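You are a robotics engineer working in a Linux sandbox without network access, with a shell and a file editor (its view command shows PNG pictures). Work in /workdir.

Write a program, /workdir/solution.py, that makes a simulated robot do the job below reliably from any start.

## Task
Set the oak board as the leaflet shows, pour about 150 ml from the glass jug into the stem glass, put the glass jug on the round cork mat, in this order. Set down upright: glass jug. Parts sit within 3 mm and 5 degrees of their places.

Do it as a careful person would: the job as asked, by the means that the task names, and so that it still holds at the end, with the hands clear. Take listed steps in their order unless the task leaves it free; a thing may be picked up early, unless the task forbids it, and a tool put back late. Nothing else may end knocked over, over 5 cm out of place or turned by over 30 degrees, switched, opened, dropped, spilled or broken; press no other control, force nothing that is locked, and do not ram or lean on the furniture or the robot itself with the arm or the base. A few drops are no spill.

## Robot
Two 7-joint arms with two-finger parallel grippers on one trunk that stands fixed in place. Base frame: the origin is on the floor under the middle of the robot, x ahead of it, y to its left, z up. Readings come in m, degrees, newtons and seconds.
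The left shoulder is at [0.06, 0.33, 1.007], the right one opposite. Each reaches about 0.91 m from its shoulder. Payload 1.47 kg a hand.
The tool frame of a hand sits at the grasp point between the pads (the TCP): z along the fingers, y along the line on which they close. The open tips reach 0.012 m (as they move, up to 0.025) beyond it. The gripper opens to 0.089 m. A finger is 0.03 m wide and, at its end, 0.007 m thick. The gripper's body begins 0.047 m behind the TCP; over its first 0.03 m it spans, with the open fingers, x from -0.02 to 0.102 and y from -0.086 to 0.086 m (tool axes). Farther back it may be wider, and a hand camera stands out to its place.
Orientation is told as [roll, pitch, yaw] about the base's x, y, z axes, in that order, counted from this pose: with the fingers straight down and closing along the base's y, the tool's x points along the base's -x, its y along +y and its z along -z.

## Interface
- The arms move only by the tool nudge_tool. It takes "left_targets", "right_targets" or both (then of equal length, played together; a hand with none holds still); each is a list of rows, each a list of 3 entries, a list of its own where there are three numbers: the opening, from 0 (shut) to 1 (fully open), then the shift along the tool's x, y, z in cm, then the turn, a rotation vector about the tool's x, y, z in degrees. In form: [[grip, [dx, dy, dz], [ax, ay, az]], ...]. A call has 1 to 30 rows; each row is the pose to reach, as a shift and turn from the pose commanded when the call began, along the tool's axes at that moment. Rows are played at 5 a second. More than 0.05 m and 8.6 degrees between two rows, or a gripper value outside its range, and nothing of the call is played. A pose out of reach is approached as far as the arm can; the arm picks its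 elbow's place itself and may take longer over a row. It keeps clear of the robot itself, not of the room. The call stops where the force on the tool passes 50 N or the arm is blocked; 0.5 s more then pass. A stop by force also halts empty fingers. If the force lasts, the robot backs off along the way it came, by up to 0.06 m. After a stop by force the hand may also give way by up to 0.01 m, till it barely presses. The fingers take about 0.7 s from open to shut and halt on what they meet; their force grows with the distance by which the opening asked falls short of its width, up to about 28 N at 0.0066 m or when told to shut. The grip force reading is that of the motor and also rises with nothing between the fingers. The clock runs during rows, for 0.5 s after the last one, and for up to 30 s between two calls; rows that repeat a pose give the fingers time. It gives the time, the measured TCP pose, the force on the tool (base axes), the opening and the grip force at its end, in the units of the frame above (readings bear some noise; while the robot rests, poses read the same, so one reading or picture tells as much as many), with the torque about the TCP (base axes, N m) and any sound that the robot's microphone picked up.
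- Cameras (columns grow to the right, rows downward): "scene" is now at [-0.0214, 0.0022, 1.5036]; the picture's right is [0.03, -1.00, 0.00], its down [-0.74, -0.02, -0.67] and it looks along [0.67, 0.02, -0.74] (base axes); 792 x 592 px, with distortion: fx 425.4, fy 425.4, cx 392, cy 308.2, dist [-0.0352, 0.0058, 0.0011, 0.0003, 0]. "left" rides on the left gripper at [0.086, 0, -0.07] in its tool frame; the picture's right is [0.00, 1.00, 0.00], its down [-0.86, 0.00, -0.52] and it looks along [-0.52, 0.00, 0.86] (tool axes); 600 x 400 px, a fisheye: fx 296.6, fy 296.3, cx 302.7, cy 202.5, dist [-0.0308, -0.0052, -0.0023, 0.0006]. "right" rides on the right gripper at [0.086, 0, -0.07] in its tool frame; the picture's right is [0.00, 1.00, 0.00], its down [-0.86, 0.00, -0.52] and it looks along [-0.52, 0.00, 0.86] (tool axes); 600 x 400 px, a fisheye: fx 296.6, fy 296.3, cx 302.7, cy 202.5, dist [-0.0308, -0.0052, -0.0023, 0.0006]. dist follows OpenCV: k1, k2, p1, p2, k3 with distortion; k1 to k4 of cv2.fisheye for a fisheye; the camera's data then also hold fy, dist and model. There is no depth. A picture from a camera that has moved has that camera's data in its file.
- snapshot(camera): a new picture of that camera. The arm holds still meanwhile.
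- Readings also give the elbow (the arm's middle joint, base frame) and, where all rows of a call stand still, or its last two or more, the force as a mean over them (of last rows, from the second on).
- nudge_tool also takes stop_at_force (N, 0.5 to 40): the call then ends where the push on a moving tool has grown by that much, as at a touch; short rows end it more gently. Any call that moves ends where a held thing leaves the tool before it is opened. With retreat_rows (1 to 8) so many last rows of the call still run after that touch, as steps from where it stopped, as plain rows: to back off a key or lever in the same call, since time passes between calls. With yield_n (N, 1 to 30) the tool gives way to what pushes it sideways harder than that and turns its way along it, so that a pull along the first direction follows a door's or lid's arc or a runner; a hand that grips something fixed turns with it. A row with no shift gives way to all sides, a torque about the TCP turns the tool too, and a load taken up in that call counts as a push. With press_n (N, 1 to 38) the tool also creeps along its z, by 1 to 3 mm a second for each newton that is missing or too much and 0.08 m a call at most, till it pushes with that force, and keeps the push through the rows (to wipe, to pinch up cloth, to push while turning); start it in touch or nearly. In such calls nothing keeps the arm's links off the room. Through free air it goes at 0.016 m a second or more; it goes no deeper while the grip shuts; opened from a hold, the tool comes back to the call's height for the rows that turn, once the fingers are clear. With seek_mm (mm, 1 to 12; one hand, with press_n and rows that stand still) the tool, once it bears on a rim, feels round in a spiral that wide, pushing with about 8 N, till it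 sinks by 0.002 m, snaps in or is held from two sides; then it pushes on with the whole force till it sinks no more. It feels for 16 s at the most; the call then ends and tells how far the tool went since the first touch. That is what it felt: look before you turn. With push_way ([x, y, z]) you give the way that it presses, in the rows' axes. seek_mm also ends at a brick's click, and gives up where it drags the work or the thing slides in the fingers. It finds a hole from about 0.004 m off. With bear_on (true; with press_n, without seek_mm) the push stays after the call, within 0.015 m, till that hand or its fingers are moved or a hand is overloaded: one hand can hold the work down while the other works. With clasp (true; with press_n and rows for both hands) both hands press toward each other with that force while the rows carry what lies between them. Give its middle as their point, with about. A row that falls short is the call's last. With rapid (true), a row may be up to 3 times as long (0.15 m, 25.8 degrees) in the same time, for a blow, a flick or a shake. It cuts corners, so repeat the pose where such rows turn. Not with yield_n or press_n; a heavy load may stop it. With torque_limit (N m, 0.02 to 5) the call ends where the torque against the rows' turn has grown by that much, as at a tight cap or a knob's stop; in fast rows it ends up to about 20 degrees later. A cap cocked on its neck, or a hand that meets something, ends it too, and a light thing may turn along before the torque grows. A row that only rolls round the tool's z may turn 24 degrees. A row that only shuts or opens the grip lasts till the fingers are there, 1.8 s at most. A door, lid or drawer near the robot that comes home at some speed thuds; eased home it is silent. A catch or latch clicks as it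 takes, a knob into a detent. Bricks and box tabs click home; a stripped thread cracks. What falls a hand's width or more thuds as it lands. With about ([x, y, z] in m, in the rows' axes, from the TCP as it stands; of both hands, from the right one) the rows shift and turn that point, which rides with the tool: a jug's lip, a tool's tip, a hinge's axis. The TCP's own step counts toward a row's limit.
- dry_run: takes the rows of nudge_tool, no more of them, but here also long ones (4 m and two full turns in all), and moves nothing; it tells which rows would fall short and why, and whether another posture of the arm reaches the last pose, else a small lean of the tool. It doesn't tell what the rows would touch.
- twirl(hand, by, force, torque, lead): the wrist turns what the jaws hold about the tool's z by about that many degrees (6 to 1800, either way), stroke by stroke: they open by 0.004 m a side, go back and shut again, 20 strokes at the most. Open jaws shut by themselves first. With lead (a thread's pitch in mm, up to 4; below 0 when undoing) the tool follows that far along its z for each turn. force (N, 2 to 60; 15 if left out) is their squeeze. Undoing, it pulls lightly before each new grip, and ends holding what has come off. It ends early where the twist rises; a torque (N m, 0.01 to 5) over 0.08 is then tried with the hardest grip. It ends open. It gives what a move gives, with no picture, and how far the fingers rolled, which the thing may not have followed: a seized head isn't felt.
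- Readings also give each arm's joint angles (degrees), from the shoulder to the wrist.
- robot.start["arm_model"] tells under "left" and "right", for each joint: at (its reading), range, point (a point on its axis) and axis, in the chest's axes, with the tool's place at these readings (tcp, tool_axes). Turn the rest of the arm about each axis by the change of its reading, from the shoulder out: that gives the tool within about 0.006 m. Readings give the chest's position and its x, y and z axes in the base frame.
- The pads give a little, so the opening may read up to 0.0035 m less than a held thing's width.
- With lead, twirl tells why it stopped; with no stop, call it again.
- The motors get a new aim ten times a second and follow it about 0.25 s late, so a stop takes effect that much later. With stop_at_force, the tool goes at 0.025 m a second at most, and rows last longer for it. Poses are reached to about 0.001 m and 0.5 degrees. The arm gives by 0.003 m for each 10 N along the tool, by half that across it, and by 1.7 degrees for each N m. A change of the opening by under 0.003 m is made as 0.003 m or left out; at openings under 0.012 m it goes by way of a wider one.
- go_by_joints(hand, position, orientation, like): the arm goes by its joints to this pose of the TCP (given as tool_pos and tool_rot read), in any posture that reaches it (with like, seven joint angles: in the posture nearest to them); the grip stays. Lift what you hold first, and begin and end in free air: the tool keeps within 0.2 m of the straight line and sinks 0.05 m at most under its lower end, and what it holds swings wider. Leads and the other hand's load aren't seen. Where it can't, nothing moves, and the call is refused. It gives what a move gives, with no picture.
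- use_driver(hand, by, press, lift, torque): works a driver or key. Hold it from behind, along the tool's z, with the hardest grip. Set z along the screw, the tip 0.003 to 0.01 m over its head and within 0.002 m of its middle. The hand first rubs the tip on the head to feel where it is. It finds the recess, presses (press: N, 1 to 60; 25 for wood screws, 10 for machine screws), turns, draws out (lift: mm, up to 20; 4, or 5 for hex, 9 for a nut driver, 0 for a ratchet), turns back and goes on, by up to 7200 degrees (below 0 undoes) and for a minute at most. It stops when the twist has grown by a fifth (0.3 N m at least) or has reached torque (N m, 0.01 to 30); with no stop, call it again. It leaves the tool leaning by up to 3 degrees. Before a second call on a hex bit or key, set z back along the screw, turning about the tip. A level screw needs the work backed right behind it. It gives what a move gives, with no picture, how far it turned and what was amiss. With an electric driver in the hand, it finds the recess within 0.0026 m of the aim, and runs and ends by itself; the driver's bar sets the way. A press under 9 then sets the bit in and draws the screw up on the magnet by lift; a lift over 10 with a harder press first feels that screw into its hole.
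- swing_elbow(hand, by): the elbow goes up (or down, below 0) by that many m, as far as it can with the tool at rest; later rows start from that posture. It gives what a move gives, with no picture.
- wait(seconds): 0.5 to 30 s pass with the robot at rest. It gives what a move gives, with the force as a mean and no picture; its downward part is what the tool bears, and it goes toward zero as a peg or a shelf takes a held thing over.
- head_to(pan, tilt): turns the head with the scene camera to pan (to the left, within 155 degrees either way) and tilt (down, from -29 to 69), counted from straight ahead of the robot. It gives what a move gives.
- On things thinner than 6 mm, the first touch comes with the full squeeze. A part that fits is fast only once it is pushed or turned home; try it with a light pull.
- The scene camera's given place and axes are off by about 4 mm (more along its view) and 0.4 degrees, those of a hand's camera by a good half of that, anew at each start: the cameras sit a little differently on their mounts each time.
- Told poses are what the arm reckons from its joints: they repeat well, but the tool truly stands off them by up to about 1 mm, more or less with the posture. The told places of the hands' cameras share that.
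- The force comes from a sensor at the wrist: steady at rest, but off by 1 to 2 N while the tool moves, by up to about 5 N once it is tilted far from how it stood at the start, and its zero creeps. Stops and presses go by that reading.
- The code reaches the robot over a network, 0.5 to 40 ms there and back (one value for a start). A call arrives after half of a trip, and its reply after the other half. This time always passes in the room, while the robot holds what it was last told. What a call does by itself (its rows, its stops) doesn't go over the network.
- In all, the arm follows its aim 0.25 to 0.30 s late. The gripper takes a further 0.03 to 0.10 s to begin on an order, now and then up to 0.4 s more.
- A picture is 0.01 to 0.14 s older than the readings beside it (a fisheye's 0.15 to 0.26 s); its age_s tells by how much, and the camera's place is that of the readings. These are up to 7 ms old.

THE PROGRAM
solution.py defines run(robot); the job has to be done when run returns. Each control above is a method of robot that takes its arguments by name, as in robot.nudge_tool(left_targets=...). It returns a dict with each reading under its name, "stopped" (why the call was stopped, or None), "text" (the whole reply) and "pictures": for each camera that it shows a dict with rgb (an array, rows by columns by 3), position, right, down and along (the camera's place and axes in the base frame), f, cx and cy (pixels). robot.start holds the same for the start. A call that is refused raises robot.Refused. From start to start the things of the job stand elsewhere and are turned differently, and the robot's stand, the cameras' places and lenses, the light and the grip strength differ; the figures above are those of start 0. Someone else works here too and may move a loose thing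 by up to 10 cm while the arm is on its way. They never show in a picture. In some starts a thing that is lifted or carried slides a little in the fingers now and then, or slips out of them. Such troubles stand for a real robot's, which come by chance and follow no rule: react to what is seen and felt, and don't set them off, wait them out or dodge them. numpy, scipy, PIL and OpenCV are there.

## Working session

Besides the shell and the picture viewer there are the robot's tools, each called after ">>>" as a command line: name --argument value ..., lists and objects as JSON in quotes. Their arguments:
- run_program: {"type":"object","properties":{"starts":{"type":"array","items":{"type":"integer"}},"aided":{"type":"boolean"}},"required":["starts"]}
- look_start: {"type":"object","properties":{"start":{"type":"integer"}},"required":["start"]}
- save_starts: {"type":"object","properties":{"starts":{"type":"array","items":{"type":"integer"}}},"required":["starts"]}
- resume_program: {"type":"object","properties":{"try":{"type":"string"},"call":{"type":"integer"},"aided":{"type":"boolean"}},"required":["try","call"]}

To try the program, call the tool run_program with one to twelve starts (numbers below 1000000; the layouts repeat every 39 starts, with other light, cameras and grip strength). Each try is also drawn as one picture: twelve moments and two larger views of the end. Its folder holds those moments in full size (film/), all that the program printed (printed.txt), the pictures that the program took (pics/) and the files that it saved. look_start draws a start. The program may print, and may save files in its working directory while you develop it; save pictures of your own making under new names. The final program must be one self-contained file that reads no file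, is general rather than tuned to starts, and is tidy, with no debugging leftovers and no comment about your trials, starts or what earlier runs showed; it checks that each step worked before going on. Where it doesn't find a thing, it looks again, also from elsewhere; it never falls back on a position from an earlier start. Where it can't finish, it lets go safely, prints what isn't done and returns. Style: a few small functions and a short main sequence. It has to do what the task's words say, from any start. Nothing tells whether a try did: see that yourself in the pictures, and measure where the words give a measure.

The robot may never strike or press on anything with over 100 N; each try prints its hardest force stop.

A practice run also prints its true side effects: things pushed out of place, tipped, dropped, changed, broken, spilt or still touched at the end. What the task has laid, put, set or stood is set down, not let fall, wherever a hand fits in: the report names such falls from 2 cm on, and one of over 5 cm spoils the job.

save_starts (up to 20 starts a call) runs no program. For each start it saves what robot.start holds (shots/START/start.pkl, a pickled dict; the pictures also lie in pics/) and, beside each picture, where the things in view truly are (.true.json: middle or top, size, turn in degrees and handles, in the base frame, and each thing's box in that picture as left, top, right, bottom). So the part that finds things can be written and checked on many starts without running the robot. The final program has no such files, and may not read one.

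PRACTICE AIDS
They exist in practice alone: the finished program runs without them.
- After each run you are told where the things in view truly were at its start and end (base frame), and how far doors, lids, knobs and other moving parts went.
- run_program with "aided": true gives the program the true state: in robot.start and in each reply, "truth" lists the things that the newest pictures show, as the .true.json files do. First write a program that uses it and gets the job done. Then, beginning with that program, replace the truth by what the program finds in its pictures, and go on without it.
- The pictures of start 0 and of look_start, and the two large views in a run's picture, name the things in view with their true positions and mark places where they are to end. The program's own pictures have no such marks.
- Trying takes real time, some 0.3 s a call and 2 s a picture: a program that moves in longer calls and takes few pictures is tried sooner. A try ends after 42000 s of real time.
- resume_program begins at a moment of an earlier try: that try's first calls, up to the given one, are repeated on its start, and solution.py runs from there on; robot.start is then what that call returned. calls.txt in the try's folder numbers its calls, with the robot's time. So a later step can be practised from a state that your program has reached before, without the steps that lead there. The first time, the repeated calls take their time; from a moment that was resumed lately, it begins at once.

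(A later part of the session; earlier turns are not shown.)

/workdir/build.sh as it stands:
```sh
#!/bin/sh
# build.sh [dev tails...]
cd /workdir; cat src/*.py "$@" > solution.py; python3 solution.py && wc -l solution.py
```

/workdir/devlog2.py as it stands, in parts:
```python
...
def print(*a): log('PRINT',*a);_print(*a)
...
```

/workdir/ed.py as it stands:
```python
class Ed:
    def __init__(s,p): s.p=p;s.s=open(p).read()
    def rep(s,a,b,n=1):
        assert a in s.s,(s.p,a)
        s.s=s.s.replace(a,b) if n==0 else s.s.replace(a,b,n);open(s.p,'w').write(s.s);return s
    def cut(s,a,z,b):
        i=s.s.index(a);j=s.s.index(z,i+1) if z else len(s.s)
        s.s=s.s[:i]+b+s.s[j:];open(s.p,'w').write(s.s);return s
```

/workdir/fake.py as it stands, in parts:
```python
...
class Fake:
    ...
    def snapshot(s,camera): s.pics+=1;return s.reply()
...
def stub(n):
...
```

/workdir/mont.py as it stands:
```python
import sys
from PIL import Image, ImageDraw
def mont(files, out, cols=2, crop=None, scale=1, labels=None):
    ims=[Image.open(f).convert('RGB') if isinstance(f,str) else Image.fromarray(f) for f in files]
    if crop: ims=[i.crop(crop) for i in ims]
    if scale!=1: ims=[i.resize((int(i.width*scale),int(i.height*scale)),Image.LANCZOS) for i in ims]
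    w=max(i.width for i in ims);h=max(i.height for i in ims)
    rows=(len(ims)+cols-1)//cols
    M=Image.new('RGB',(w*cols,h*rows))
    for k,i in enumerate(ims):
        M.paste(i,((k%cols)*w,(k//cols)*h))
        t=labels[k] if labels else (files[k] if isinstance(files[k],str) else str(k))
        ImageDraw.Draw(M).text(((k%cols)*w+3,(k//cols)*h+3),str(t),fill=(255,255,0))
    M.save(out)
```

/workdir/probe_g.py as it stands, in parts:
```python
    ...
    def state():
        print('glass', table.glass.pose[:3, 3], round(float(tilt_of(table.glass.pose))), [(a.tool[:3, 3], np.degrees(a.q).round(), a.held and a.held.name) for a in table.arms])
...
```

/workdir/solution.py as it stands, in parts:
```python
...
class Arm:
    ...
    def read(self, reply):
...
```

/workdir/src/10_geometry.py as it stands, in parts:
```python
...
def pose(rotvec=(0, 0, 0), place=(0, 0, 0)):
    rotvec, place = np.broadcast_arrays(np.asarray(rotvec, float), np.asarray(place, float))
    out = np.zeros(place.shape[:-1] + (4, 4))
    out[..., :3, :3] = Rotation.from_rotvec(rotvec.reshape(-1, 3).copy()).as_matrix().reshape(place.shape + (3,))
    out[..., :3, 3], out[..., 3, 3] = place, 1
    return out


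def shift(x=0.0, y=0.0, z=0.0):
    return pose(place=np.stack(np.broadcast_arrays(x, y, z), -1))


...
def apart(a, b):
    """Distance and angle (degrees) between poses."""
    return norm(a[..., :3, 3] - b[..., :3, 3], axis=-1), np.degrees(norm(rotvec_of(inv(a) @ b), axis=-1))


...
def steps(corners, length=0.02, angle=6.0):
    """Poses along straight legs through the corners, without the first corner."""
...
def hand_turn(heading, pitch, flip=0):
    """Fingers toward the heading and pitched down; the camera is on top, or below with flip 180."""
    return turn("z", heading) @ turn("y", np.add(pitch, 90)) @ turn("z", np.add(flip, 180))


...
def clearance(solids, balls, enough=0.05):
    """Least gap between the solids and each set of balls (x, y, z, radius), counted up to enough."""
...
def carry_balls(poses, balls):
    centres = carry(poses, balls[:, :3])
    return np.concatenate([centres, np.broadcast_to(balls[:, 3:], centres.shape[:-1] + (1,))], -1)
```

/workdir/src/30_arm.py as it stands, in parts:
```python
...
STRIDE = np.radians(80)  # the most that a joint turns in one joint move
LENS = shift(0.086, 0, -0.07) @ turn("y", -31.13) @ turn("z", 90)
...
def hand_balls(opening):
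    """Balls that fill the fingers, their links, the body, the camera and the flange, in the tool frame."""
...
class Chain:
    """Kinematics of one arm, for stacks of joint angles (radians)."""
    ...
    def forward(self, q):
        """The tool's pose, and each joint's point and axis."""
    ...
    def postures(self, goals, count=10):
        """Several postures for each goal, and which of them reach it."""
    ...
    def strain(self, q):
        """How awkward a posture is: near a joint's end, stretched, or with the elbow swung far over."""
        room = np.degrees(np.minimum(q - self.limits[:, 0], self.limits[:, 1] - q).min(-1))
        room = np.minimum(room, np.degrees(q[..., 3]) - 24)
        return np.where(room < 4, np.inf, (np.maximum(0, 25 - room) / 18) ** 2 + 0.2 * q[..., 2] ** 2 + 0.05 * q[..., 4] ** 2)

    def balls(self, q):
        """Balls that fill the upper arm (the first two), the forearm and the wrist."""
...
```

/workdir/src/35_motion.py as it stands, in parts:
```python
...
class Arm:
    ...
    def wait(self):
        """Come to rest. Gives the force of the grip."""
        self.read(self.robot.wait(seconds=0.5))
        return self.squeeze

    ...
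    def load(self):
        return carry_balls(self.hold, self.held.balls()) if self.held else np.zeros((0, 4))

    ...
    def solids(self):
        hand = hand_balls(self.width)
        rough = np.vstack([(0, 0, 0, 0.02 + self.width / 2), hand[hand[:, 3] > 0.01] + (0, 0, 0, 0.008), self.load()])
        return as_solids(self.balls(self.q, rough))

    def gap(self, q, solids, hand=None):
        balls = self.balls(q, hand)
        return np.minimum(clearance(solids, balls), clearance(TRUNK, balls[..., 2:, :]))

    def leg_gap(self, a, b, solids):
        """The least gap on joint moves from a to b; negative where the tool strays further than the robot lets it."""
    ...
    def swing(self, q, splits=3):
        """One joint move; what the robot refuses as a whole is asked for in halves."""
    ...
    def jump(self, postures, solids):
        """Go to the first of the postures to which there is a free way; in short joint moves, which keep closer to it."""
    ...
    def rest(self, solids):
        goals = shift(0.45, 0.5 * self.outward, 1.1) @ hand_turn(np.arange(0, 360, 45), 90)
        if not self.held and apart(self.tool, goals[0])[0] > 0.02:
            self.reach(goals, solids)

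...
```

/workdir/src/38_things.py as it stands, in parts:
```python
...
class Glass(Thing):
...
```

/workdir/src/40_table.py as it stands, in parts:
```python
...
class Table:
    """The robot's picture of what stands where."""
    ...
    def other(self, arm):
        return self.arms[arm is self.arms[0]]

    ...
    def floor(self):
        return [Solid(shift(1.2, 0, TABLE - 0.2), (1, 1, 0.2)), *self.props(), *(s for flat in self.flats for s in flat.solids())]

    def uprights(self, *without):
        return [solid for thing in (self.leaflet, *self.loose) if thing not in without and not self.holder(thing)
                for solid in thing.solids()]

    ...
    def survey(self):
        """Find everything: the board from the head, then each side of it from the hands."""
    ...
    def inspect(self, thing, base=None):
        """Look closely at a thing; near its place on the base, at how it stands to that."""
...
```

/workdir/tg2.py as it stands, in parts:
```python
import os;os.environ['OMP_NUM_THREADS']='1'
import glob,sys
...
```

```bash
cd /workdir && ./build.sh && cat > k490c.py <<'EOF'
from lib import *
np.set_printoptions(precision=3, suppress=True, linewidth=200)
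S=pickle.load(open('shots/490/start.pkl','rb'));c=Chain(S,'left')
q0=np.radians([51.7,42.7,-32.9,58.6,-12.9,88.5,50.6]);q1=np.radians([-15.4,-16.2,2.7,160.3,-48.1,10.6,-116.9])
g=Glass('glass');g.pose=shift(.644,.199,.75)
s=np.linspace(0,1,21)[:,None]
q=q0+(q1-q0)*s;T=c.forward(q)[0]
B=np.concatenate([c.balls(q),carry_balls(T,hand_balls(.089))],-2)
G=1000*clearance(g.solids(),B,0.3)
P=T[:,:3,3]
print(np.column_stack([s,G,P,norm(P-P[0]-(P[-1]-P[0])*s,axis=1)]))
print(apart(T[0],T[-1]))
# straight cartesian path for comparison
C=steps([T[0],T[-1]],0.02,6);print((1000*clearance(g.solids(),carry_balls(C,hand_balls(.089)),.3)).round())
# sensitivity: one joint late by 0.1 s
for j in range(7):
    out=[]
    for lag in (-.03,.03):
        ss=np.linspace(0,1,200)[:,None]+0*q0; ss[:,j]=np.clip(ss[:,j]-lag,0,1)
        qq=q0+(q1-q0)*ss;out.append(1000*clearance(g.solids(),carry_balls(c.forward(qq)[0],hand_balls(.089)),.3).min())
    print(j,np.round(out))
EOF
python3 k490c.py
```

```text
1677 solution.py
[[  0.    109.046   0.644   0.102   1.02    0.   ]
 [  0.05   85.717   0.657   0.138   1.014   0.031]
 [  0.1    59.24    0.665   0.174   1.008   0.058]
 [  0.15   43.823   0.67    0.207   1.002   0.082]
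 [  0.2    37.069   0.672   0.238   0.994   0.101]
 [  0.25   30.522   0.671   0.267   0.987   0.117]
 [  0.3    33.42    0.667   0.293   0.98    0.13 ]
 [  0.35   43.303   0.661   0.316   0.972   0.139]
 [  0.4    55.114   0.653   0.337   0.965   0.144]
 [  0.45   75.077   0.643   0.355   0.958   0.146]
 [  0.5    66.487   0.631   0.37    0.951   0.145]
 [  0.55   58.581   0.618   0.382   0.944   0.141]
 [  0.6    57.192   0.604   0.392   0.937   0.135]
 [  0.65   65.348   0.588   0.4     0.93    0.125]
 [  0.7    83.073   0.572   0.405   0.924   0.114]
 [  0.75  107.828   0.554   0.408   0.917   0.1  ]
 [  0.8   134.449   0.536   0.41    0.909   0.083]
 [  0.85  133.128   0.516   0.409   0.901   0.065]
 [  0.9   137.518   0.496   0.407   0.893   0.045]
 [  0.95  148.68    0.475   0.404   0.884   0.023]
 [  1.    166.66    0.453   0.399   0.874   0.   ]]
(np.float64(0.3825438469497505), np.float64(168.43899436063916))
[104.  92.  81.  71.  61.  52.  45.  40.  39.  42.  48.  58.  60.  59.  59.  61.  65.  71.  78.  86.  94. 100. 107. 113. 121. 131. 142. 154. 167.]
0 [35. 23.]
1 [46. 14.]
2 [25. 35.]
3 [10. 51.]
4 [32. 28.]
5 [31. 29.]
6 [30. 29.]
```

```bash
cd /workdir && cat > probe_p.py <<'EOF'


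# ---- dev: near passes by the glass
import pickle
np.set_printoptions(precision=1, suppress=True, linewidth=200)
def run(robot):
    first = pickle.load(open('/workdir/shots/490/start.pkl', 'rb'))
    class R:
        start, Refused = first, robot.Refused
        def __getattr__(s, n): return getattr(robot, n)
    table = Table(R())
    for arm in table.arms: arm.wait()
    P, per, _ = pickle.load(open('/workdir/runs/064_start490/state.pkl', 'rb'))
    for t in (*table.loose, *table.flats, table.leaflet): t.pose = P[t.name]
    g = table.glass; g.pose = shift(.644, .199, .75)
    table.rest()
    def stands():
        for cam in ('scene', 'right', 'left'):
            t = [x for x in robot.snapshot(camera=cam)['truth'] if 'stem' in x['name']]
            if t: return np.r_[np.round(1000 * np.array(t[0]['centre'])), t[0]['yaw']]
    dice = np.random.default_rng(SEED); n = 0; s0 = stands()
    for arm in table.arms[:1]:
        hard = [s for s in table.floor() + table.uprights(g) + table.other(arm).solids()]
        N = 3000
        spots = np.array([.62, .15, .8]) + dice.uniform(-1, 1, (N, 3)) * (0.08, 0.15, 0.05)
        tools = pose(place=spots) @ hand_turn(dice.uniform(-120, 120, N), dice.uniform(15, 85, N), 90 * dice.integers(0, 4, N)) @ shift(z=-dice.uniform(.16, .36, N)) @ inv(LENS)
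        q, ok = arm.chain.postures(tools, 1); q = q[ok]; q = q[np.isfinite(arm.chain.strain(q))]
        q = q[(arm.gap(q, hard + g.solids()) > 0.03)]
        print(len(q), 'postures')
        for _ in range(150):
            c = q[dice.permutation(len(q))[:300]]
            share = np.linspace(0, 1, 60)[:, None, None]
            near = clearance(g.solids(), arm.balls(arm.q + (c - arm.q) * share)).min(0)
            keep = (near > 0.006) & (near < 0.012); c, near = c[keep], near[keep]
            keep = arm.leg_gap(arm.q, c, hard) > 0.025 if len(c) else []
            if not np.any(keep):
                try: arm.jump(q[dice.permutation(len(q))[:3]], hard + g.solids())
                except Trouble as e: print(e)
                continue
            b, near, a = c[keep][0], near[keep][0], arm.q
            for part in np.linspace(a, b, 2 + int(np.abs(b - a).max() / LEG))[1:]: arm.swing(part)
            s = stands(); n += 1
            print(n, 'max %.0f gap %.0f dev %.1f' % (np.degrees(np.abs(b - a).max()), 1000 * near, np.degrees(np.abs(b - arm.q).max())), s)
            if s is not None and np.abs(s - s0).max() > 1:
                print('HIT', np.degrees(a), np.degrees(b), np.degrees(arm.q)); s0 = s
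                if s[2] < 830: return
            if n == 70: return
LEG, SEED = STRIDE, 1
EOF
./build.sh probe_p.py
```

```text
1725 solution.py
```

>>> resume_program --try "054_start490" --call 548 --aided true

```text
start 490: the simulator could not run this start; take another
```

```bash
cd /workdir; ls runs | tail -2; cat runs/066*/printed.txt 2>/dev/null | tail; python3 - <<'EOF'
from ed import Ed
e=Ed('probe_p.py')
e.cut("    first = pickle","    def stands","""    table = Table(robot); table.survey(); g = table.glass; table.inspect(g); table.rest()
    print('glass', 1000 * g.pose[:3, 3])
""")
e.rep("np.array([.62, .15, .8]) +","g.pose[:3, 3] + (-0.03, -0.03, 0.05) +")
e.rep("for cam in ('scene', 'right', 'left')","for cam in ('scene', 'left', 'right')")
e.rep("dice = np.random.default_rng(SEED); n = 0; s0 = stands()","dice = np.random.default_rng(SEED); n = 0; s0 = stands(); print(s0)")
e.rep("if s[2] < 830: return","if s[2] < 825 or norm(s[:2] - 1000 * g.pose[:2, 3]) > 4: return")
EOF
./build.sh probe_p.py
```

```text
065_start490
066_start490
1717 solution.py
```

>>> run_program --starts '[468,469]' --aided true

```text
start 468: the program did not end by itself; ended at 102 s after 58 calls; force stops 0; side effects: none; picture: runs/067_start468/film.png
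truly, at the start (base frame, m): oak board middle [0.729, 0.115, 0.752], turned -98.0 degrees; stem glass middle [0.669, 0.39, 0.833], turned 175.0 degrees; jar of sesame seeds middle [0.567, -0.343, 0.79], turned -106.0 degrees; jar of hemp seeds middle [0.63, -0.267, 0.79], turned -75.0 degrees; jar of chia seeds middle [0.745, -0.366, 0.79], turned 89.0 degrees; covered dish of goji berries middle [0.484, -0.123, 0.762], turned 6.0 degrees; garnish strawberry middle [0.654, -0.356, 0.761], turned 39.0 degrees; wooden seed scoop middle [0.582, -0.218, 0.762], turned 82.0 degrees; red paper straw middle [0.743, 0.545, 0.759], turned -95.0 degrees; green paper straw middle [0.739, 0.505, 0.759], turned -95.0 degrees; glass jug middle [0.803, 0.378, 0.808], turned -95.0 degrees; round cork mat top [0.533, 0.054, 0.748], turned -101.0 degrees
truly, at the end (base frame, m): oak board middle [0.729, 0.115, 0.752], turned -98.0 degrees; stem glass middle [0.669, 0.39, 0.833], turned 175.0 degrees; jar of sesame seeds middle [0.567, -0.343, 0.79], turned -106.0 degrees; jar of hemp seeds middle [0.63, -0.267, 0.79], turned -75.0 degrees; jar of chia seeds middle [0.745, -0.366, 0.79], turned 89.0 degrees; covered dish of goji berries middle [0.484, -0.123, 0.762], turned 6.0 degrees; garnish strawberry middle [0.654, -0.356, 0.761], turned 39.0 degrees; wooden seed scoop middle [0.582, -0.218, 0.762], turned 82.0 degrees; red paper straw middle [0.743, 0.545, 0.759], turned -95.0 degrees; green paper straw middle [0.739, 0.505, 0.759], turned -95.0 degrees; glass jug middle [0.803, 0.378, 0.808], turned -95.0 degrees; round cork mat top [0.533, 0.054, 0.748], turned -101.0 degrees
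glass [668.9 390.3 748.2]
[669. 390. 833. 175.]

start 469: the program did not end by itself; ended at 96 s after 57 calls; force stops 0; side effects: none; picture: runs/067_start469/film.png
truly, at the start (base frame, m): oak board middle [0.782, -0.016, 0.752], turned -98.0 degrees; stem glass middle [0.588, 0.41, 0.833], turned 98.0 degrees; jar of sesame seeds middle [0.643, -0.469, 0.79], turned -151.0 degrees; jar of hemp seeds middle [0.727, -0.281, 0.79], turned 57.0 degrees; jar of chia seeds middle [0.558, -0.456, 0.79], turned -143.0 degrees; covered dish of goji berries middle [0.724, -0.362, 0.77], turned -54.0 degrees; garnish strawberry middle [0.632, -0.365, 0.761], turned 155.0 degrees; wooden seed scoop middle [0.564, -0.336, 0.762], turned 85.0 degrees; red paper straw middle [0.755, 0.373, 0.759], turned -172.0 degrees; green paper straw middle [0.716, 0.367, 0.759], turned -172.0 degrees; glass jug middle [0.606, 0.276, 0.808], turned -172.0 degrees; round cork mat top [0.585, 0.0, 0.748], turned -98.0 degrees
truly, at the end (base frame, m): oak board middle [0.782, -0.016, 0.752], turned -98.0 degrees; stem glass middle [0.588, 0.41, 0.833], turned 98.0 degrees; jar of sesame seeds middle [0.643, -0.469, 0.79], turned -151.0 degrees; jar of hemp seeds middle [0.727, -0.281, 0.79], turned 57.0 degrees; jar of chia seeds middle [0.558, -0.456, 0.79], turned -143.0 degrees; covered dish of goji berries middle [0.724, -0.362, 0.77], turned -54.0 degrees; garnish strawberry middle [0.632, -0.365, 0.761], turned 155.0 degrees; wooden seed scoop middle [0.564, -0.336, 0.762], turned 85.0 degrees; red paper straw middle [0.755, 0.373, 0.759], turned -172.0 degrees; green paper straw middle [0.716, 0.367, 0.759], turned -172.0 degrees; glass jug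 middle [0.606, 0.276, 0.808], turned -172.0 degrees; round cork mat top [0.585, 0.0, 0.748], turned -98.0 degrees; dark grey board middle [0.652, -0.37, 0.749], turned -94.0 degrees; dark grey board middle [0.655, 0.359, 0.749], turned 98.0 degrees
glass [587.7 409.5 749.1]
[588. 410. 833.  98.]
```

```bash
cd /workdir; python3 - <<'EOF'
from lib import *
S=pickle.load(open('shots/490/start.pkl','rb'));c=Chain(S,'left')
T=shift(.6,.2,1)@hand_turn(np.arange(5)*10.,45)
for n in (1,2):
    try: print(n,c.postures(T,n)[0].shape)
    except Exception as e: print(n,repr(e)[:150])
EOF
grep -n "postures(" src/*.py | cut -c1-140; free -g | head -2
```

```text
1 ValueError('could not broadcast input array from shape (5,5) into shape (5,)')
2 (5, 2, 7)
src/30_arm.py:71:    def postures(self, goals, count=10):
src/35_motion.py:166:        q, reached = self.chain.postures(goals, 4)
src/50_plan.py:36:            q, reached = arm.chain.postures(paths[0, live], 3)
               total        used        free      shared  buff/cache   available
Mem:               3           0           3           0           0           3
```

```bash
cd /workdir && sed -i 's/arm.chain.postures(tools, 1); q = q\[ok\]/arm.chain.postures(tools, 2); q = q[ok]/; s/if n == 70: return/if n == 50: return/' probe_p.py && ./build.sh probe_p.py && cat > tp.py <<'EOF'
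import os;os.environ['OMP_NUM_THREADS']='1'
import resource
exec(open('solution.py').read().replace('if n == 50','if n == 4'));exec(open('fake.py').read())
stub(1);r=Fake(1);sn=r.snapshot;r.snapshot=lambda camera:{**sn(camera),'truth':[]}
t0=time.time();run(r);print(time.time()-t0,resource.getrusage(0).ru_maxrss//1000,'MB')
EOF
python3 tp.py
```

```text
1717 solution.py
glass [588. 409. 748.]
None
2859 postures
1 max 122 gap 9 dev 0.0 None
2 max 102 gap 12 dev 0.0 None
3 max 70 gap 7 dev 0.0 None
4 max 64 gap 10 dev 0.0 None
7.1762614250183105 199 MB
```

>>> run_program --starts '[468,469]' --aided true

```text
start 468: the program crashed; ended at 119 s after 68 calls; force stops 1, the hardest at 70 N; side effects: none; picture: runs/068_start468/film.png
truly, at the start (base frame, m): oak board middle [0.729, 0.115, 0.752], turned -98.0 degrees; stem glass middle [0.669, 0.39, 0.833], turned 175.0 degrees; jar of sesame seeds middle [0.567, -0.343, 0.79], turned -106.0 degrees; jar of hemp seeds middle [0.63, -0.267, 0.79], turned -75.0 degrees; jar of chia seeds middle [0.745, -0.366, 0.79], turned 89.0 degrees; covered dish of goji berries middle [0.484, -0.123, 0.762], turned 6.0 degrees; garnish strawberry middle [0.654, -0.356, 0.761], turned 39.0 degrees; wooden seed scoop middle [0.582, -0.218, 0.762], turned 82.0 degrees; red paper straw middle [0.743, 0.545, 0.759], turned -95.0 degrees; green paper straw middle [0.739, 0.505, 0.759], turned -95.0 degrees; glass jug middle [0.803, 0.378, 0.808], turned -95.0 degrees; round cork mat top [0.533, 0.054, 0.748], turned -101.0 degrees
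truly, at the end (base frame, m): oak board middle [0.729, 0.115, 0.752], turned -98.0 degrees; stem glass middle [0.682, 0.342, 0.836], turned 148.0 degrees; jar of sesame seeds middle [0.567, -0.343, 0.79], turned -106.0 degrees; jar of hemp seeds middle [0.63, -0.267, 0.79], turned -75.0 degrees; jar of chia seeds middle [0.745, -0.366, 0.79], turned 89.0 degrees; covered dish of goji berries middle [0.484, -0.123, 0.762], turned 6.0 degrees; garnish strawberry middle [0.654, -0.356, 0.761], turned 39.0 degrees; wooden seed scoop middle [0.582, -0.218, 0.762], turned 82.0 degrees; red paper straw middle [0.743, 0.545, 0.759], turned -95.0 degrees; green paper straw middle [0.739, 0.505, 0.759], turned -95.0 degrees; glass jug middle [0.803, 0.378, 0.808], turned -95.0 degrees; round cork mat top [0.533, 0.054, 0.748], turned -101.0 degrees; dark grey board middle [0.734, 0.445, 0.749], turned 175.0 degrees; round cork mat middle [0.533, 0.054, 0.744], turned -101.0 degrees
glass [668.7 390.3 747.4]
[669. 390. 833. 175.]
2984 postures
1 max 93 gap 10 dev 2.2 [669. 390. 833. 175.]
2 max 108 gap 8 dev 1.1 [669. 390. 833. 175.]
3 max 81 gap 8 dev 2.1 [669. 390. 833. 175.]
Traceback (most recent call last):
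  File "solution.py", line 1710, in run
    for part in np.linspace(a, b, 2 + int(np.abs(b - a).max() / LEG))[1:]: arm.swing(part)
                                                                           ~~~~~~~~~^^^^^^
  File "solution.py", line 638, in swing
    raise Trouble(f"the {self.side} arm did not get there ({stopped})")
<run_path>.Trouble: the left arm did not get there (stopped (left hand): the force on the tool passed its limit at 70 N (the readings are from after the stop); the commanded pose is now the measured one)

start 469: the program ran to its end; ended at 363 s after 228 calls; force stops 0; side effects: none; picture: runs/068_start469/film.png
truly, at the start (base frame, m): oak board middle [0.782, -0.016, 0.752], turned -98.0 degrees; stem glass middle [0.588, 0.41, 0.833], turned 98.0 degrees; jar of sesame seeds middle [0.643, -0.469, 0.79], turned -151.0 degrees; jar of hemp seeds middle [0.727, -0.281, 0.79], turned 57.0 degrees; jar of chia seeds middle [0.558, -0.456, 0.79], turned -143.0 degrees; covered dish of goji berries middle [0.724, -0.362, 0.77], turned -54.0 degrees; garnish strawberry middle [0.632, -0.365, 0.761], turned 155.0 degrees; wooden seed scoop middle [0.564, -0.336, 0.762], turned 85.0 degrees; red paper straw middle [0.755, 0.373, 0.759], turned -172.0 degrees; green paper straw middle [0.716, 0.367, 0.759], turned -172.0 degrees; glass jug middle [0.606, 0.276, 0.808], turned -172.0 degrees; round cork mat top [0.585, 0.0, 0.748], turned -98.0 degrees
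truly, at the end (base frame, m): oak board middle [0.782, -0.016, 0.752], turned -98.0 degrees; stem glass middle [0.588, 0.41, 0.833], turned 98.0 degrees; jar of sesame seeds middle [0.643, -0.469, 0.79], turned -151.0 degrees; jar of hemp seeds middle [0.727, -0.281, 0.79], turned 57.0 degrees; jar of chia seeds middle [0.558, -0.456, 0.79], turned -143.0 degrees; covered dish of goji berries middle [0.724, -0.362, 0.77], turned -54.0 degrees; garnish strawberry middle [0.632, -0.365, 0.761], turned 155.0 degrees; wooden seed scoop middle [0.564, -0.336, 0.762], turned 85.0 degrees; red paper straw middle [0.755, 0.373, 0.759], turned -172.0 degrees; green paper straw middle [0.716, 0.367, 0.759], turned -172.0 degrees; glass jug middle [0.606, 0.276, 0.808], turned -172.0 degrees; round cork mat top [0.585, 0.0, 0.748], turned -98.0 degrees; dark grey board middle [0.655, 0.359, 0.749], turned 98.0 degrees; dark grey board middle [0.652, -0.37, 0.749], turned -94.0 degrees
glass [587.7 409.4 748.5]
[588. 410. 833.  98.]
2866 postures
1 max 213 gap 8 dev 0.6 [588. 410. 833.  98.]
2 max 213 gap 9 dev 0.8 [588. 410. 833.  98.]
3 max 103 gap 6 dev 2.6 [588. 410. 833.  98.]
4 max 137 gap 7 dev 2.4 [588. 410. 833.  98.]
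5 max 70 gap 11 dev 1.3 [588. 410. 833.  98.]
6 max 91 gap 9 dev 2.4 [588. 410. 833.  98.]
7 max 170 gap 7 dev 3.9 [588. 410. 833.  98.]
8 max 153 gap 10 dev 2.5 [588. 410. 833.  98.]
9 max 225 gap 8 dev 0.7 [588. 410. 833.  98.]
10 max 135 gap 7 dev 18.7 [588. 410. 833.  98.]
11 max 134 gap 8 dev 5.3 [588. 410. 833.  98.]
12 max 115 gap 10 dev 1.1 [588. 410. 833.  98.]
13 max 141 gap 8 dev 6.5 [588. 410. 833.  98.]
14 max 105 gap 9 dev 1.8 [588. 410. 833.  98.]
15 max 208 gap 7 dev 2.4 [588. 410. 833.  98.]
16 max 316 gap 6 dev 1.3 [588. 410. 833.  98.]
17 max 222 gap 7 dev 1.5 [588. 410. 833.  98.]
18 max 80 gap 10 dev 1.1 [588. 410. 833.  98.]
19 max 79 gap 10 dev 0.4 [588. 410. 833.  98.]
20 max 240 gap 10 dev 7.3 [588. 410. 833.  98.]
21 max 85 gap 10 dev 0.6 [588. 410. 833.  98.]
22 max 88 gap 7 dev 3.3 [588. 410. 833.  98.]
23 max 122 gap 8 dev 2.6 [588. 410. 833.  98.]
24 max 83 gap 8 dev 1.2 [588. 410. 833.  98.]
25 max 176 gap 6 dev 7.2 [588. 410. 833.  98.]
26 max 204 gap 7 dev 3.3 [588. 410. 833.  98.]
27 max 86 gap 11 dev 3.4 [588. 410. 833.  98.]
28 max 84 gap 6 dev 2.5 [588. 410. 833.  98.]
29 max 66 gap 12 dev 0.3 [588. 410. 833.  98.]
30 max 271 gap 8 dev 1.7 [588. 410. 833.  98.]
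31 max 74 gap 10 dev 5.5 [588. 410. 833.  98.]
32 max 229 gap 8 dev 0.2 [588. 410. 833.  98.]
33 max 105 gap 9 dev 2.1 [588. 410. 833.  98.]
34 max 114 gap 7 dev 0.9 [588. 410. 833.  98.]
35 max 140 gap 7 dev 1.9 [588. 410. 833.  98.]
36 max 178 gap 9 dev 4.5 [588. 410. 833.  98.]
37 max 192 gap 9 dev 1.6 [588. 410. 833.  98.]
38 max 95 gap 7 dev 4.7 [588. 410. 833.  98.]
39 max 109 gap 7 dev 2.6 [588. 410. 833.  98.]
40 max 119 gap 8 dev 1.0 [588. 410. 833.  98.]
41 max 40 gap 9 dev 5.5 [588. 410. 833.  98.]
42 max 142 gap 8 dev 3.6 [588. 410. 833.  98.]
43 max 142 gap 8 dev 5.4 [588. 410. 833.  98.]
44 max 71 gap 11 dev 1.8 [588. 410. 833.  98.]
45 max 252 gap 7 dev 3.3 [588. 410. 833.  98.]
46 max 256 gap 7 dev 0.6 [588. 410. 833.  98.]
47 max 204 gap 8 dev 0.4 [588. 410. 833.  98.]
48 max 75 gap 8 dev 9.5 [588. 410. 833.  98.]
49 max 271 gap 11 dev 9.4 [588. 410. 833.  98.]
50 max 90 gap 10 dev 6.4 [588. 410. 833.  98.]
```

```bash
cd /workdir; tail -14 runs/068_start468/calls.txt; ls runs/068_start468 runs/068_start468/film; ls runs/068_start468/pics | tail
```

```text
55 100.2 s go_by_joints
56 101.2 s wait
57 101.2 s snapshot
58 103.5 s go_by_joints
59 105.3 s go_by_joints
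60 105.4 s snapshot
61 107.4 s go_by_joints
62 110.0 s go_by_joints
63 110.0 s snapshot
64 111.7 s go_by_joints
65 113.3 s go_by_joints
66 113.3 s snapshot
67 116.3 s go_by_joints
68 118.6 s go_by_joints
runs/068_start468:
calls.txt
film
film.png
pics
printed.txt
solution.py

runs/068_start468/film:
00_0s.png
01_8s.png
02_14s.png
03_25s.png
04_64s.png
05_70s.png
06_81s.png
07_86s.png
08_98s.png
09_105s.png
10_110s.png
11_119s.png
066_left.json
066_left.png
069_scene.json
069_scene.png
072_scene.json
072_scene.png
075_scene.json
075_scene.png
078_scene.json
078_scene.png
```

View /workdir/runs/068_start468/film.png

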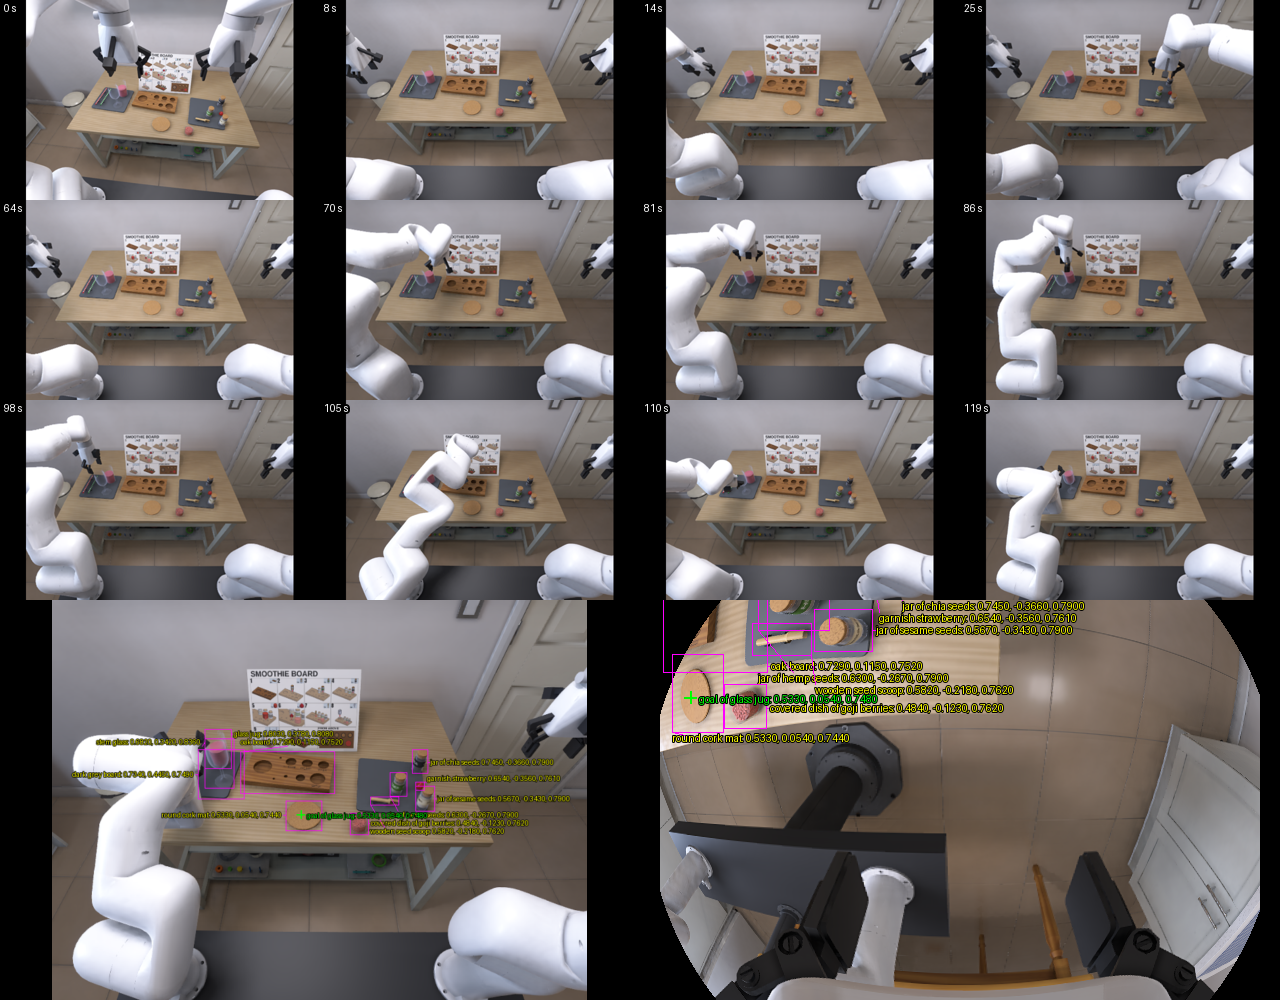

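```bash
cd /workdir && python3 - <<'EOF'
from ed import Ed
e=Ed('probe_p.py')
e.cut("            for part in np.linspace(a, b","            s = stands(); n += 1","""            B = arm.balls(a + (b - a) * share[:, 0]); G = clearance(g.solids(), B[:, :, None]); i, j = np.unravel_index(G.argmin(), G.shape)
            LOG.append([a, b, g.pose]); note = 's %.2f ball %d dz %.0f' % (i / 59, j, 1000 * (B[i, j, 2] - g.pose[2, 3] - 0.17))
            try:
                for part in np.linspace(a, b, 2 + int(np.abs(b - a).max() / LEG))[1:]:
                    LOG[-1].append(part); arm.swing(part); LOG[-1].append(arm.q)
            except Trouble as e: print('STOP', note, np.degrees(a), np.degrees(b), np.degrees(arm.q), str(e)[30:110]); LOG[-1].append(arm.q); return
            finally: pickle.dump(LOG, open('log.pkl', 'wb'))
""")
e.rep("np.degrees(np.abs(b - arm.q).max())), s)","np.degrees(np.abs(b - arm.q).max())), note, '' if s is not None and np.abs(s - s0).max() <= 1 else s)")
e.rep("LEG, SEED = STRIDE, 1","LEG, SEED, LOG = STRIDE, 1, []")
EOF
./build.sh probe_p.py && python3 tp.py
```

```text
1723 solution.py
glass [588. 409. 748.]
None
2859 postures
1 max 122 gap 9 dev 0.0 s 0.83 ball 6 dz 11 None
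2 max 102 gap 12 dev 0.0 s 0.12 ball 7 dz 9 None
3 max 70 gap 7 dev 0.0 s 0.49 ball 23 dz 5 None
4 max 64 gap 10 dev 0.0 s 0.58 ball 23 dz 13 None
6.895681381225586 199 MB
```

>>> run_program --starts '[468,471]' --aided true

```text
start 468: the program ran to its end; ended at 411 s after 252 calls; force stops 0; side effects: none; picture: runs/069_start468/film.png
truly, at the start (base frame, m): oak board middle [0.729, 0.115, 0.752], turned -98.0 degrees; stem glass middle [0.669, 0.39, 0.833], turned 175.0 degrees; jar of sesame seeds middle [0.567, -0.343, 0.79], turned -106.0 degrees; jar of hemp seeds middle [0.63, -0.267, 0.79], turned -75.0 degrees; jar of chia seeds middle [0.745, -0.366, 0.79], turned 89.0 degrees; covered dish of goji berries middle [0.484, -0.123, 0.762], turned 6.0 degrees; garnish strawberry middle [0.654, -0.356, 0.761], turned 39.0 degrees; wooden seed scoop middle [0.582, -0.218, 0.762], turned 82.0 degrees; red paper straw middle [0.743, 0.545, 0.759], turned -95.0 degrees; green paper straw middle [0.739, 0.505, 0.759], turned -95.0 degrees; glass jug middle [0.803, 0.378, 0.808], turned -95.0 degrees; round cork mat top [0.533, 0.054, 0.748], turned -101.0 degrees
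truly, at the end (base frame, m): oak board middle [0.729, 0.115, 0.752], turned -98.0 degrees; stem glass middle [0.669, 0.39, 0.833], turned 175.0 degrees; jar of sesame seeds middle [0.567, -0.343, 0.79], turned -106.0 degrees; jar of hemp seeds middle [0.63, -0.267, 0.79], turned -75.0 degrees; jar of chia seeds middle [0.745, -0.366, 0.79], turned 89.0 degrees; covered dish of goji berries middle [0.484, -0.123, 0.762], turned 6.0 degrees; garnish strawberry middle [0.654, -0.356, 0.761], turned 39.0 degrees; wooden seed scoop middle [0.582, -0.218, 0.762], turned 82.0 degrees; red paper straw middle [0.743, 0.545, 0.759], turned -95.0 degrees; green paper straw middle [0.739, 0.505, 0.759], turned -95.0 degrees; glass jug middle [0.803, 0.378, 0.808], turned -95.0 degrees; round cork mat top [0.533, 0.054, 0.748], turned -101.0 degrees; dark grey board middle [0.734, 0.445, 0.749], turned 175.0 degrees
glass [668.6 390.4 747.7]
[669. 390. 833. 175.]
2987 postures
1 max 181 gap 8 dev 0.5 s 0.71 ball 23 dz 10 
2 max 258 gap 10 dev 2.0 s 0.46 ball 41 dz 33 
3 max 314 gap 9 dev 3.8 s 0.37 ball 41 dz 35 
4 max 313 gap 12 dev 0.3 s 0.58 ball 35 dz 2 
5 max 92 gap 8 dev 1.4 s 0.24 ball 8 dz -59 
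6 max 181 gap 9 dev 7.4 s 0.47 ball 41 dz 12 
7 max 109 gap 9 dev 20.8 s 0.69 ball 24 dz 5 
8 max 78 gap 9 dev 2.6 s 0.32 ball 23 dz 12 
9 max 79 gap 10 dev 4.7 s 0.68 ball 23 dz 13 
10 max 92 gap 11 dev 1.9 s 0.29 ball 23 dz 13 
11 max 90 gap 7 dev 3.7 s 0.39 ball 36 dz 17 
12 max 288 gap 10 dev 2.9 s 0.90 ball 18 dz 6 
13 max 197 gap 12 dev 6.3 s 0.15 ball 8 dz -33 
14 max 160 gap 9 dev 0.7 s 0.58 ball 41 dz 7 
15 max 226 gap 12 dev 14.9 s 0.47 ball 41 dz 17 
16 max 83 gap 9 dev 1.1 s 0.32 ball 25 dz 9 
17 max 109 gap 10 dev 6.9 s 0.51 ball 25 dz -39 
18 max 255 gap 8 dev 3.2 s 0.29 ball 25 dz -9 
19 max 148 gap 6 dev 1.0 s 0.29 ball 8 dz 2 
20 max 211 gap 8 dev 2.8 s 0.78 ball 18 dz 12 
21 max 294 gap 9 dev 2.9 s 0.29 ball 6 dz 3 
22 max 269 gap 10 dev 0.9 s 0.71 ball 8 dz 13 
23 max 247 gap 8 dev 2.4 s 0.54 ball 25 dz 11 
24 max 173 gap 12 dev 2.1 s 0.27 ball 23 dz 12 
25 max 95 gap 6 dev 0.5 s 0.49 ball 8 dz 7 
26 max 79 gap 10 dev 0.7 s 0.71 ball 25 dz -0 
27 max 68 gap 8 dev 1.2 s 0.53 ball 8 dz -2 
28 max 284 gap 6 dev 0.3 s 0.25 ball 20 dz 4 
29 max 232 gap 11 dev 3.8 s 0.73 ball 19 dz 7 
30 max 67 gap 7 dev 0.9 s 0.41 ball 23 dz -4 
31 max 47 gap 9 dev 2.2 s 0.32 ball 8 dz 12 
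32 max 120 gap 8 dev 2.2 s 0.17 ball 19 dz 13 
33 max 245 gap 9 dev 0.9 s 0.24 ball 25 dz 11 
34 max 180 gap 12 dev 0.8 s 0.34 ball 8 dz 15 
35 max 220 gap 9 dev 2.9 s 0.25 ball 25 dz -24 
36 max 297 gap 12 dev 1.6 s 0.86 ball 25 dz -69 
37 max 211 gap 11 dev 1.9 s 0.37 ball 25 dz -21 
38 max 145 gap 7 dev 2.4 s 0.54 ball 25 dz 2 
39 max 216 gap 11 dev 2.1 s 0.37 ball 25 dz -65 
40 max 275 gap 10 dev 2.2 s 0.27 ball 8 dz -2 
41 max 249 gap 6 dev 9.0 s 0.22 ball 25 dz 1 
42 max 199 gap 11 dev 1.3 s 0.24 ball 6 dz 9 
43 max 83 gap 11 dev 4.0 s 0.63 ball 23 dz 13 
44 max 300 gap 11 dev 0.9 s 0.46 ball 41 dz 37 
45 max 282 gap 9 dev 0.4 s 0.46 ball 8 dz 4 
46 max 94 gap 8 dev 1.9 s 0.86 ball 35 dz 23 
47 max 59 gap 9 dev 0.3 s 0.56 ball 23 dz 0 
48 max 269 gap 10 dev 2.1 s 0.63 ball 18 dz 16 
49 max 245 gap 8 dev 1.8 s 0.71 ball 8 dz -48 
50 max 166 gap 11 dev 2.7 s 0.34 ball 8 dz 3

start 471: the program ran to its end; ended at 359 s after 233 calls; force stops 0; side effects: none; picture: runs/069_start471/film.png
truly, at the start (base frame, m): oak board middle [0.61, 0.017, 0.752], turned -86.0 degrees; stem glass middle [0.487, 0.282, 0.833], turned -169.0 degrees; jar of sesame seeds middle [0.415, -0.408, 0.79], turned 178.0 degrees; jar of hemp seeds middle [0.581, -0.207, 0.79], turned 61.0 degrees; jar of chia seeds middle [0.473, -0.49, 0.76], turned -4.0 degrees; covered dish of goji berries middle [0.604, -0.304, 0.77], turned 23.0 degrees; garnish strawberry middle [0.485, -0.288, 0.761], turned -129.0 degrees; wooden seed scoop middle [0.422, -0.27, 0.762], turned 81.0 degrees; red paper straw middle [0.515, 0.452, 0.759], turned -79.0 degrees; green paper straw middle [0.523, 0.412, 0.759], turned -79.0 degrees; glass jug middle [0.619, 0.308, 0.808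], turned -79.0 degrees; round cork mat top [0.431, 0.0, 0.748], turned -97.0 degrees
truly, at the end (base frame, m): oak board middle [0.61, 0.017, 0.752], turned -86.0 degrees; stem glass middle [0.487, 0.282, 0.833], turned -169.0 degrees; jar of sesame seeds middle [0.415, -0.408, 0.79], turned 178.0 degrees; jar of hemp seeds middle [0.581, -0.207, 0.79], turned 61.0 degrees; jar of chia seeds middle [0.473, -0.49, 0.76], turned -4.0 degrees; covered dish of goji berries middle [0.604, -0.304, 0.77], turned 23.0 degrees; garnish strawberry middle [0.485, -0.288, 0.761], turned -129.0 degrees; wooden seed scoop middle [0.422, -0.27, 0.762], turned 81.0 degrees; red paper straw middle [0.515, 0.452, 0.759], turned -79.0 degrees; green paper straw middle [0.523, 0.412, 0.759], turned -79.0 degrees; glass jug middle [0.619, 0.308, 0.808], turned -79.0 degrees; round cork mat top [0.431, 0.0, 0.748], turned -97.0 degrees; dark grey board middle [0.535, 0.353, 0.749], turned -169.0 degrees; dark grey board middle [0.508, -0.31, 0.749], turned -97.0 degrees; round cork mat middle [0.431, 0.0, 0.744], turned -97.0 degrees
glass [486.7 281.6 747.2]
[ 487.  282.  833. -169.]
2879 postures
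1 max 70 gap 10 dev 2.4 s 0.90 ball 23 dz 13 
2 max 58 gap 7 dev 0.8 s 0.17 ball 24 dz 10 
3 max 75 gap 12 dev 9.2 s 0.68 ball 6 dz 7 
4 max 203 gap 8 dev 2.8 s 0.25 ball 8 dz 10 
5 max 202 gap 11 dev 4.9 s 0.61 ball 24 dz -14 
6 max 252 gap 8 dev 2.6 s 0.76 ball 23 dz -61 
7 max 154 gap 8 dev 1.3 s 0.31 ball 23 dz 5 
8 max 114 gap 9 dev 3.1 s 0.49 ball 18 dz 23 
9 max 78 gap 8 dev 0.2 s 0.37 ball 6 dz 8 
10 max 64 gap 9 dev 7.8 s 0.71 ball 23 dz 1 
11 max 274 gap 9 dev 7.4 s 0.49 ball 8 dz 6 
12 max 72 gap 6 dev 10.5 s 0.29 ball 6 dz 8 
13 max 101 gap 12 dev 0.8 s 0.29 ball 43 dz 13 
14 max 97 gap 11 dev 1.4 s 0.32 ball 23 dz 0 
15 max 81 gap 12 dev 2.2 s 0.56 ball 23 dz 7 
16 max 73 gap 10 dev 1.4 s 0.37 ball 23 dz 11 
17 max 236 gap 6 dev 1.5 s 0.31 ball 23 dz 8 
18 max 251 gap 11 dev 5.0 s 0.54 ball 23 dz 10 
19 max 285 gap 12 dev 5.0 s 0.78 ball 23 dz -7 
20 max 213 gap 8 dev 3.1 s 0.80 ball 8 dz 9 
21 max 102 gap 7 dev 17.5 s 0.15 ball 8 dz 11 
22 max 226 gap 12 dev 2.0 s 0.51 ball 23 dz -20 
23 max 73 gap 11 dev 1.4 s 0.31 ball 6 dz 12 
24 max 177 gap 11 dev 2.6 s 0.68 ball 25 dz -31 
25 max 104 gap 7 dev 1.8 s 0.53 ball 6 dz -23 
26 max 84 gap 9 dev 2.6 s 0.80 ball 8 dz -23 
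27 max 84 gap 9 dev 1.9 s 0.22 ball 8 dz -17 
28 max 84 gap 9 dev 2.6 s 0.80 ball 8 dz -23 
29 max 95 gap 7 dev 5.0 s 0.19 ball 8 dz -52 
30 max 94 gap 11 dev 0.4 s 0.14 ball 8 dz 11 
31 max 202 gap 9 dev 0.9 s 0.14 ball 23 dz 12 
32 max 192 gap 10 dev 0.6 s 0.42 ball 23 dz 2 
33 max 91 gap 8 dev 2.2 s 0.85 ball 23 dz 10 
34 max 65 gap 9 dev 2.1 s 0.58 ball 23 dz 11 
35 max 238 gap 6 dev 1.1 s 0.31 ball 25 dz 3 
36 max 50 gap 9 dev 3.9 s 0.36 ball 18 dz 10 
37 max 77 gap 7 dev 0.9 s 0.68 ball 19 dz 18 
38 max 175 gap 12 dev 3.6 s 0.17 ball 6 dz 14 
39 max 220 gap 6 dev 3.0 s 0.58 ball 25 dz 8 
40 max 303 gap 6 dev 2.8 s 0.25 ball 41 dz 21 
41 max 243 gap 10 dev 2.9 s 0.41 ball 36 dz 10 
42 max 243 gap 7 dev 4.8 s 0.15 ball 23 dz 9 
43 max 302 gap 6 dev 4.2 s 0.56 ball 24 dz 7 
44 max 98 gap 6 dev 0.3 s 0.54 ball 25 dz 6 
45 max 182 gap 10 dev 3.5 s 0.39 ball 23 dz -6 
46 max 58 gap 8 dev 1.4 s 0.51 ball 23 dz 9 
47 max 258 gap 9 dev 3.7 s 0.75 ball 10 dz 11 
48 max 236 gap 7 dev 0.8 s 0.76 ball 25 dz 8 
49 max 200 gap 9 dev 1.0 s 0.24 ball 23 dz 12 
50 max 236 gap 10 dev 1.3 s 0.81 ball 8 dz 13
```

```bash
cd /workdir; cat > probe_r.py <<'EOF'


def run(robot):
    s = robot.start
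    print('R', s['time'], s['left_joint angles'], s['left_tool_pos'], s['left_tool_rot'], s['left_force'], s['left_ft_torque'], s['left_width'], s.get('stopped'))
    robot.snapshot(camera='left')
EOF
./build.sh probe_r.py
```

```text
1683 solution.py
```

>>> resume_program --try "068_start468" --call 65

```text
start 468: the program ran to its end; ended at 113 s after 1 calls; force stops 0; side effects: none; picture: runs/070_start468/film.png
truly, at the start (base frame, m): oak board middle [0.729, 0.115, 0.752], turned -98.0 degrees; stem glass middle [0.669, 0.39, 0.833], turned 175.0 degrees; jar of sesame seeds middle [0.567, -0.343, 0.79], turned -106.0 degrees; jar of hemp seeds middle [0.63, -0.267, 0.79], turned -75.0 degrees; jar of chia seeds middle [0.745, -0.366, 0.79], turned 89.0 degrees; covered dish of goji berries middle [0.484, -0.123, 0.762], turned 6.0 degrees; garnish strawberry middle [0.654, -0.356, 0.761], turned 39.0 degrees; wooden seed scoop middle [0.582, -0.218, 0.762], turned 82.0 degrees; red paper straw middle [0.743, 0.545, 0.759], turned -95.0 degrees; green paper straw middle [0.739, 0.505, 0.759], turned -95.0 degrees; glass jug middle [0.803, 0.378, 0.808], turned -95.0 degrees; round cork mat top [0.533, 0.054, 0.748], turned -101.0 degrees
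truly, at the end (base frame, m): oak board middle [0.729, 0.115, 0.752], turned -98.0 degrees; stem glass middle [0.669, 0.39, 0.833], turned 175.0 degrees; jar of sesame seeds middle [0.567, -0.343, 0.79], turned -106.0 degrees; jar of hemp seeds middle [0.63, -0.267, 0.79], turned -75.0 degrees; jar of chia seeds middle [0.745, -0.366, 0.79], turned 89.0 degrees; covered dish of goji berries middle [0.484, -0.123, 0.762], turned 6.0 degrees; garnish strawberry middle [0.654, -0.356, 0.761], turned 39.0 degrees; wooden seed scoop middle [0.582, -0.218, 0.762], turned 82.0 degrees; red paper straw middle [0.743, 0.545, 0.759], turned -95.0 degrees; green paper straw middle [0.739, 0.505, 0.759], turned -95.0 degrees; glass jug middle [0.803, 0.378, 0.808], turned -95.0 degrees; round cork mat top [0.533, 0.054, 0.748], turned -101.0 degrees; dark grey board middle [0.734, 0.445, 0.749], turned 175.0 degrees
R 113.3 [-16.3, 43.7, -28.5, 78.6, -110.0, -59.2, 131.0] [0.6521, 0.5113, 0.9199] [34.0, 26.6, -148.3] [0.1, 0.1, 0.0] [-0.01, 0.02, -0.03] 0.0888 None
```

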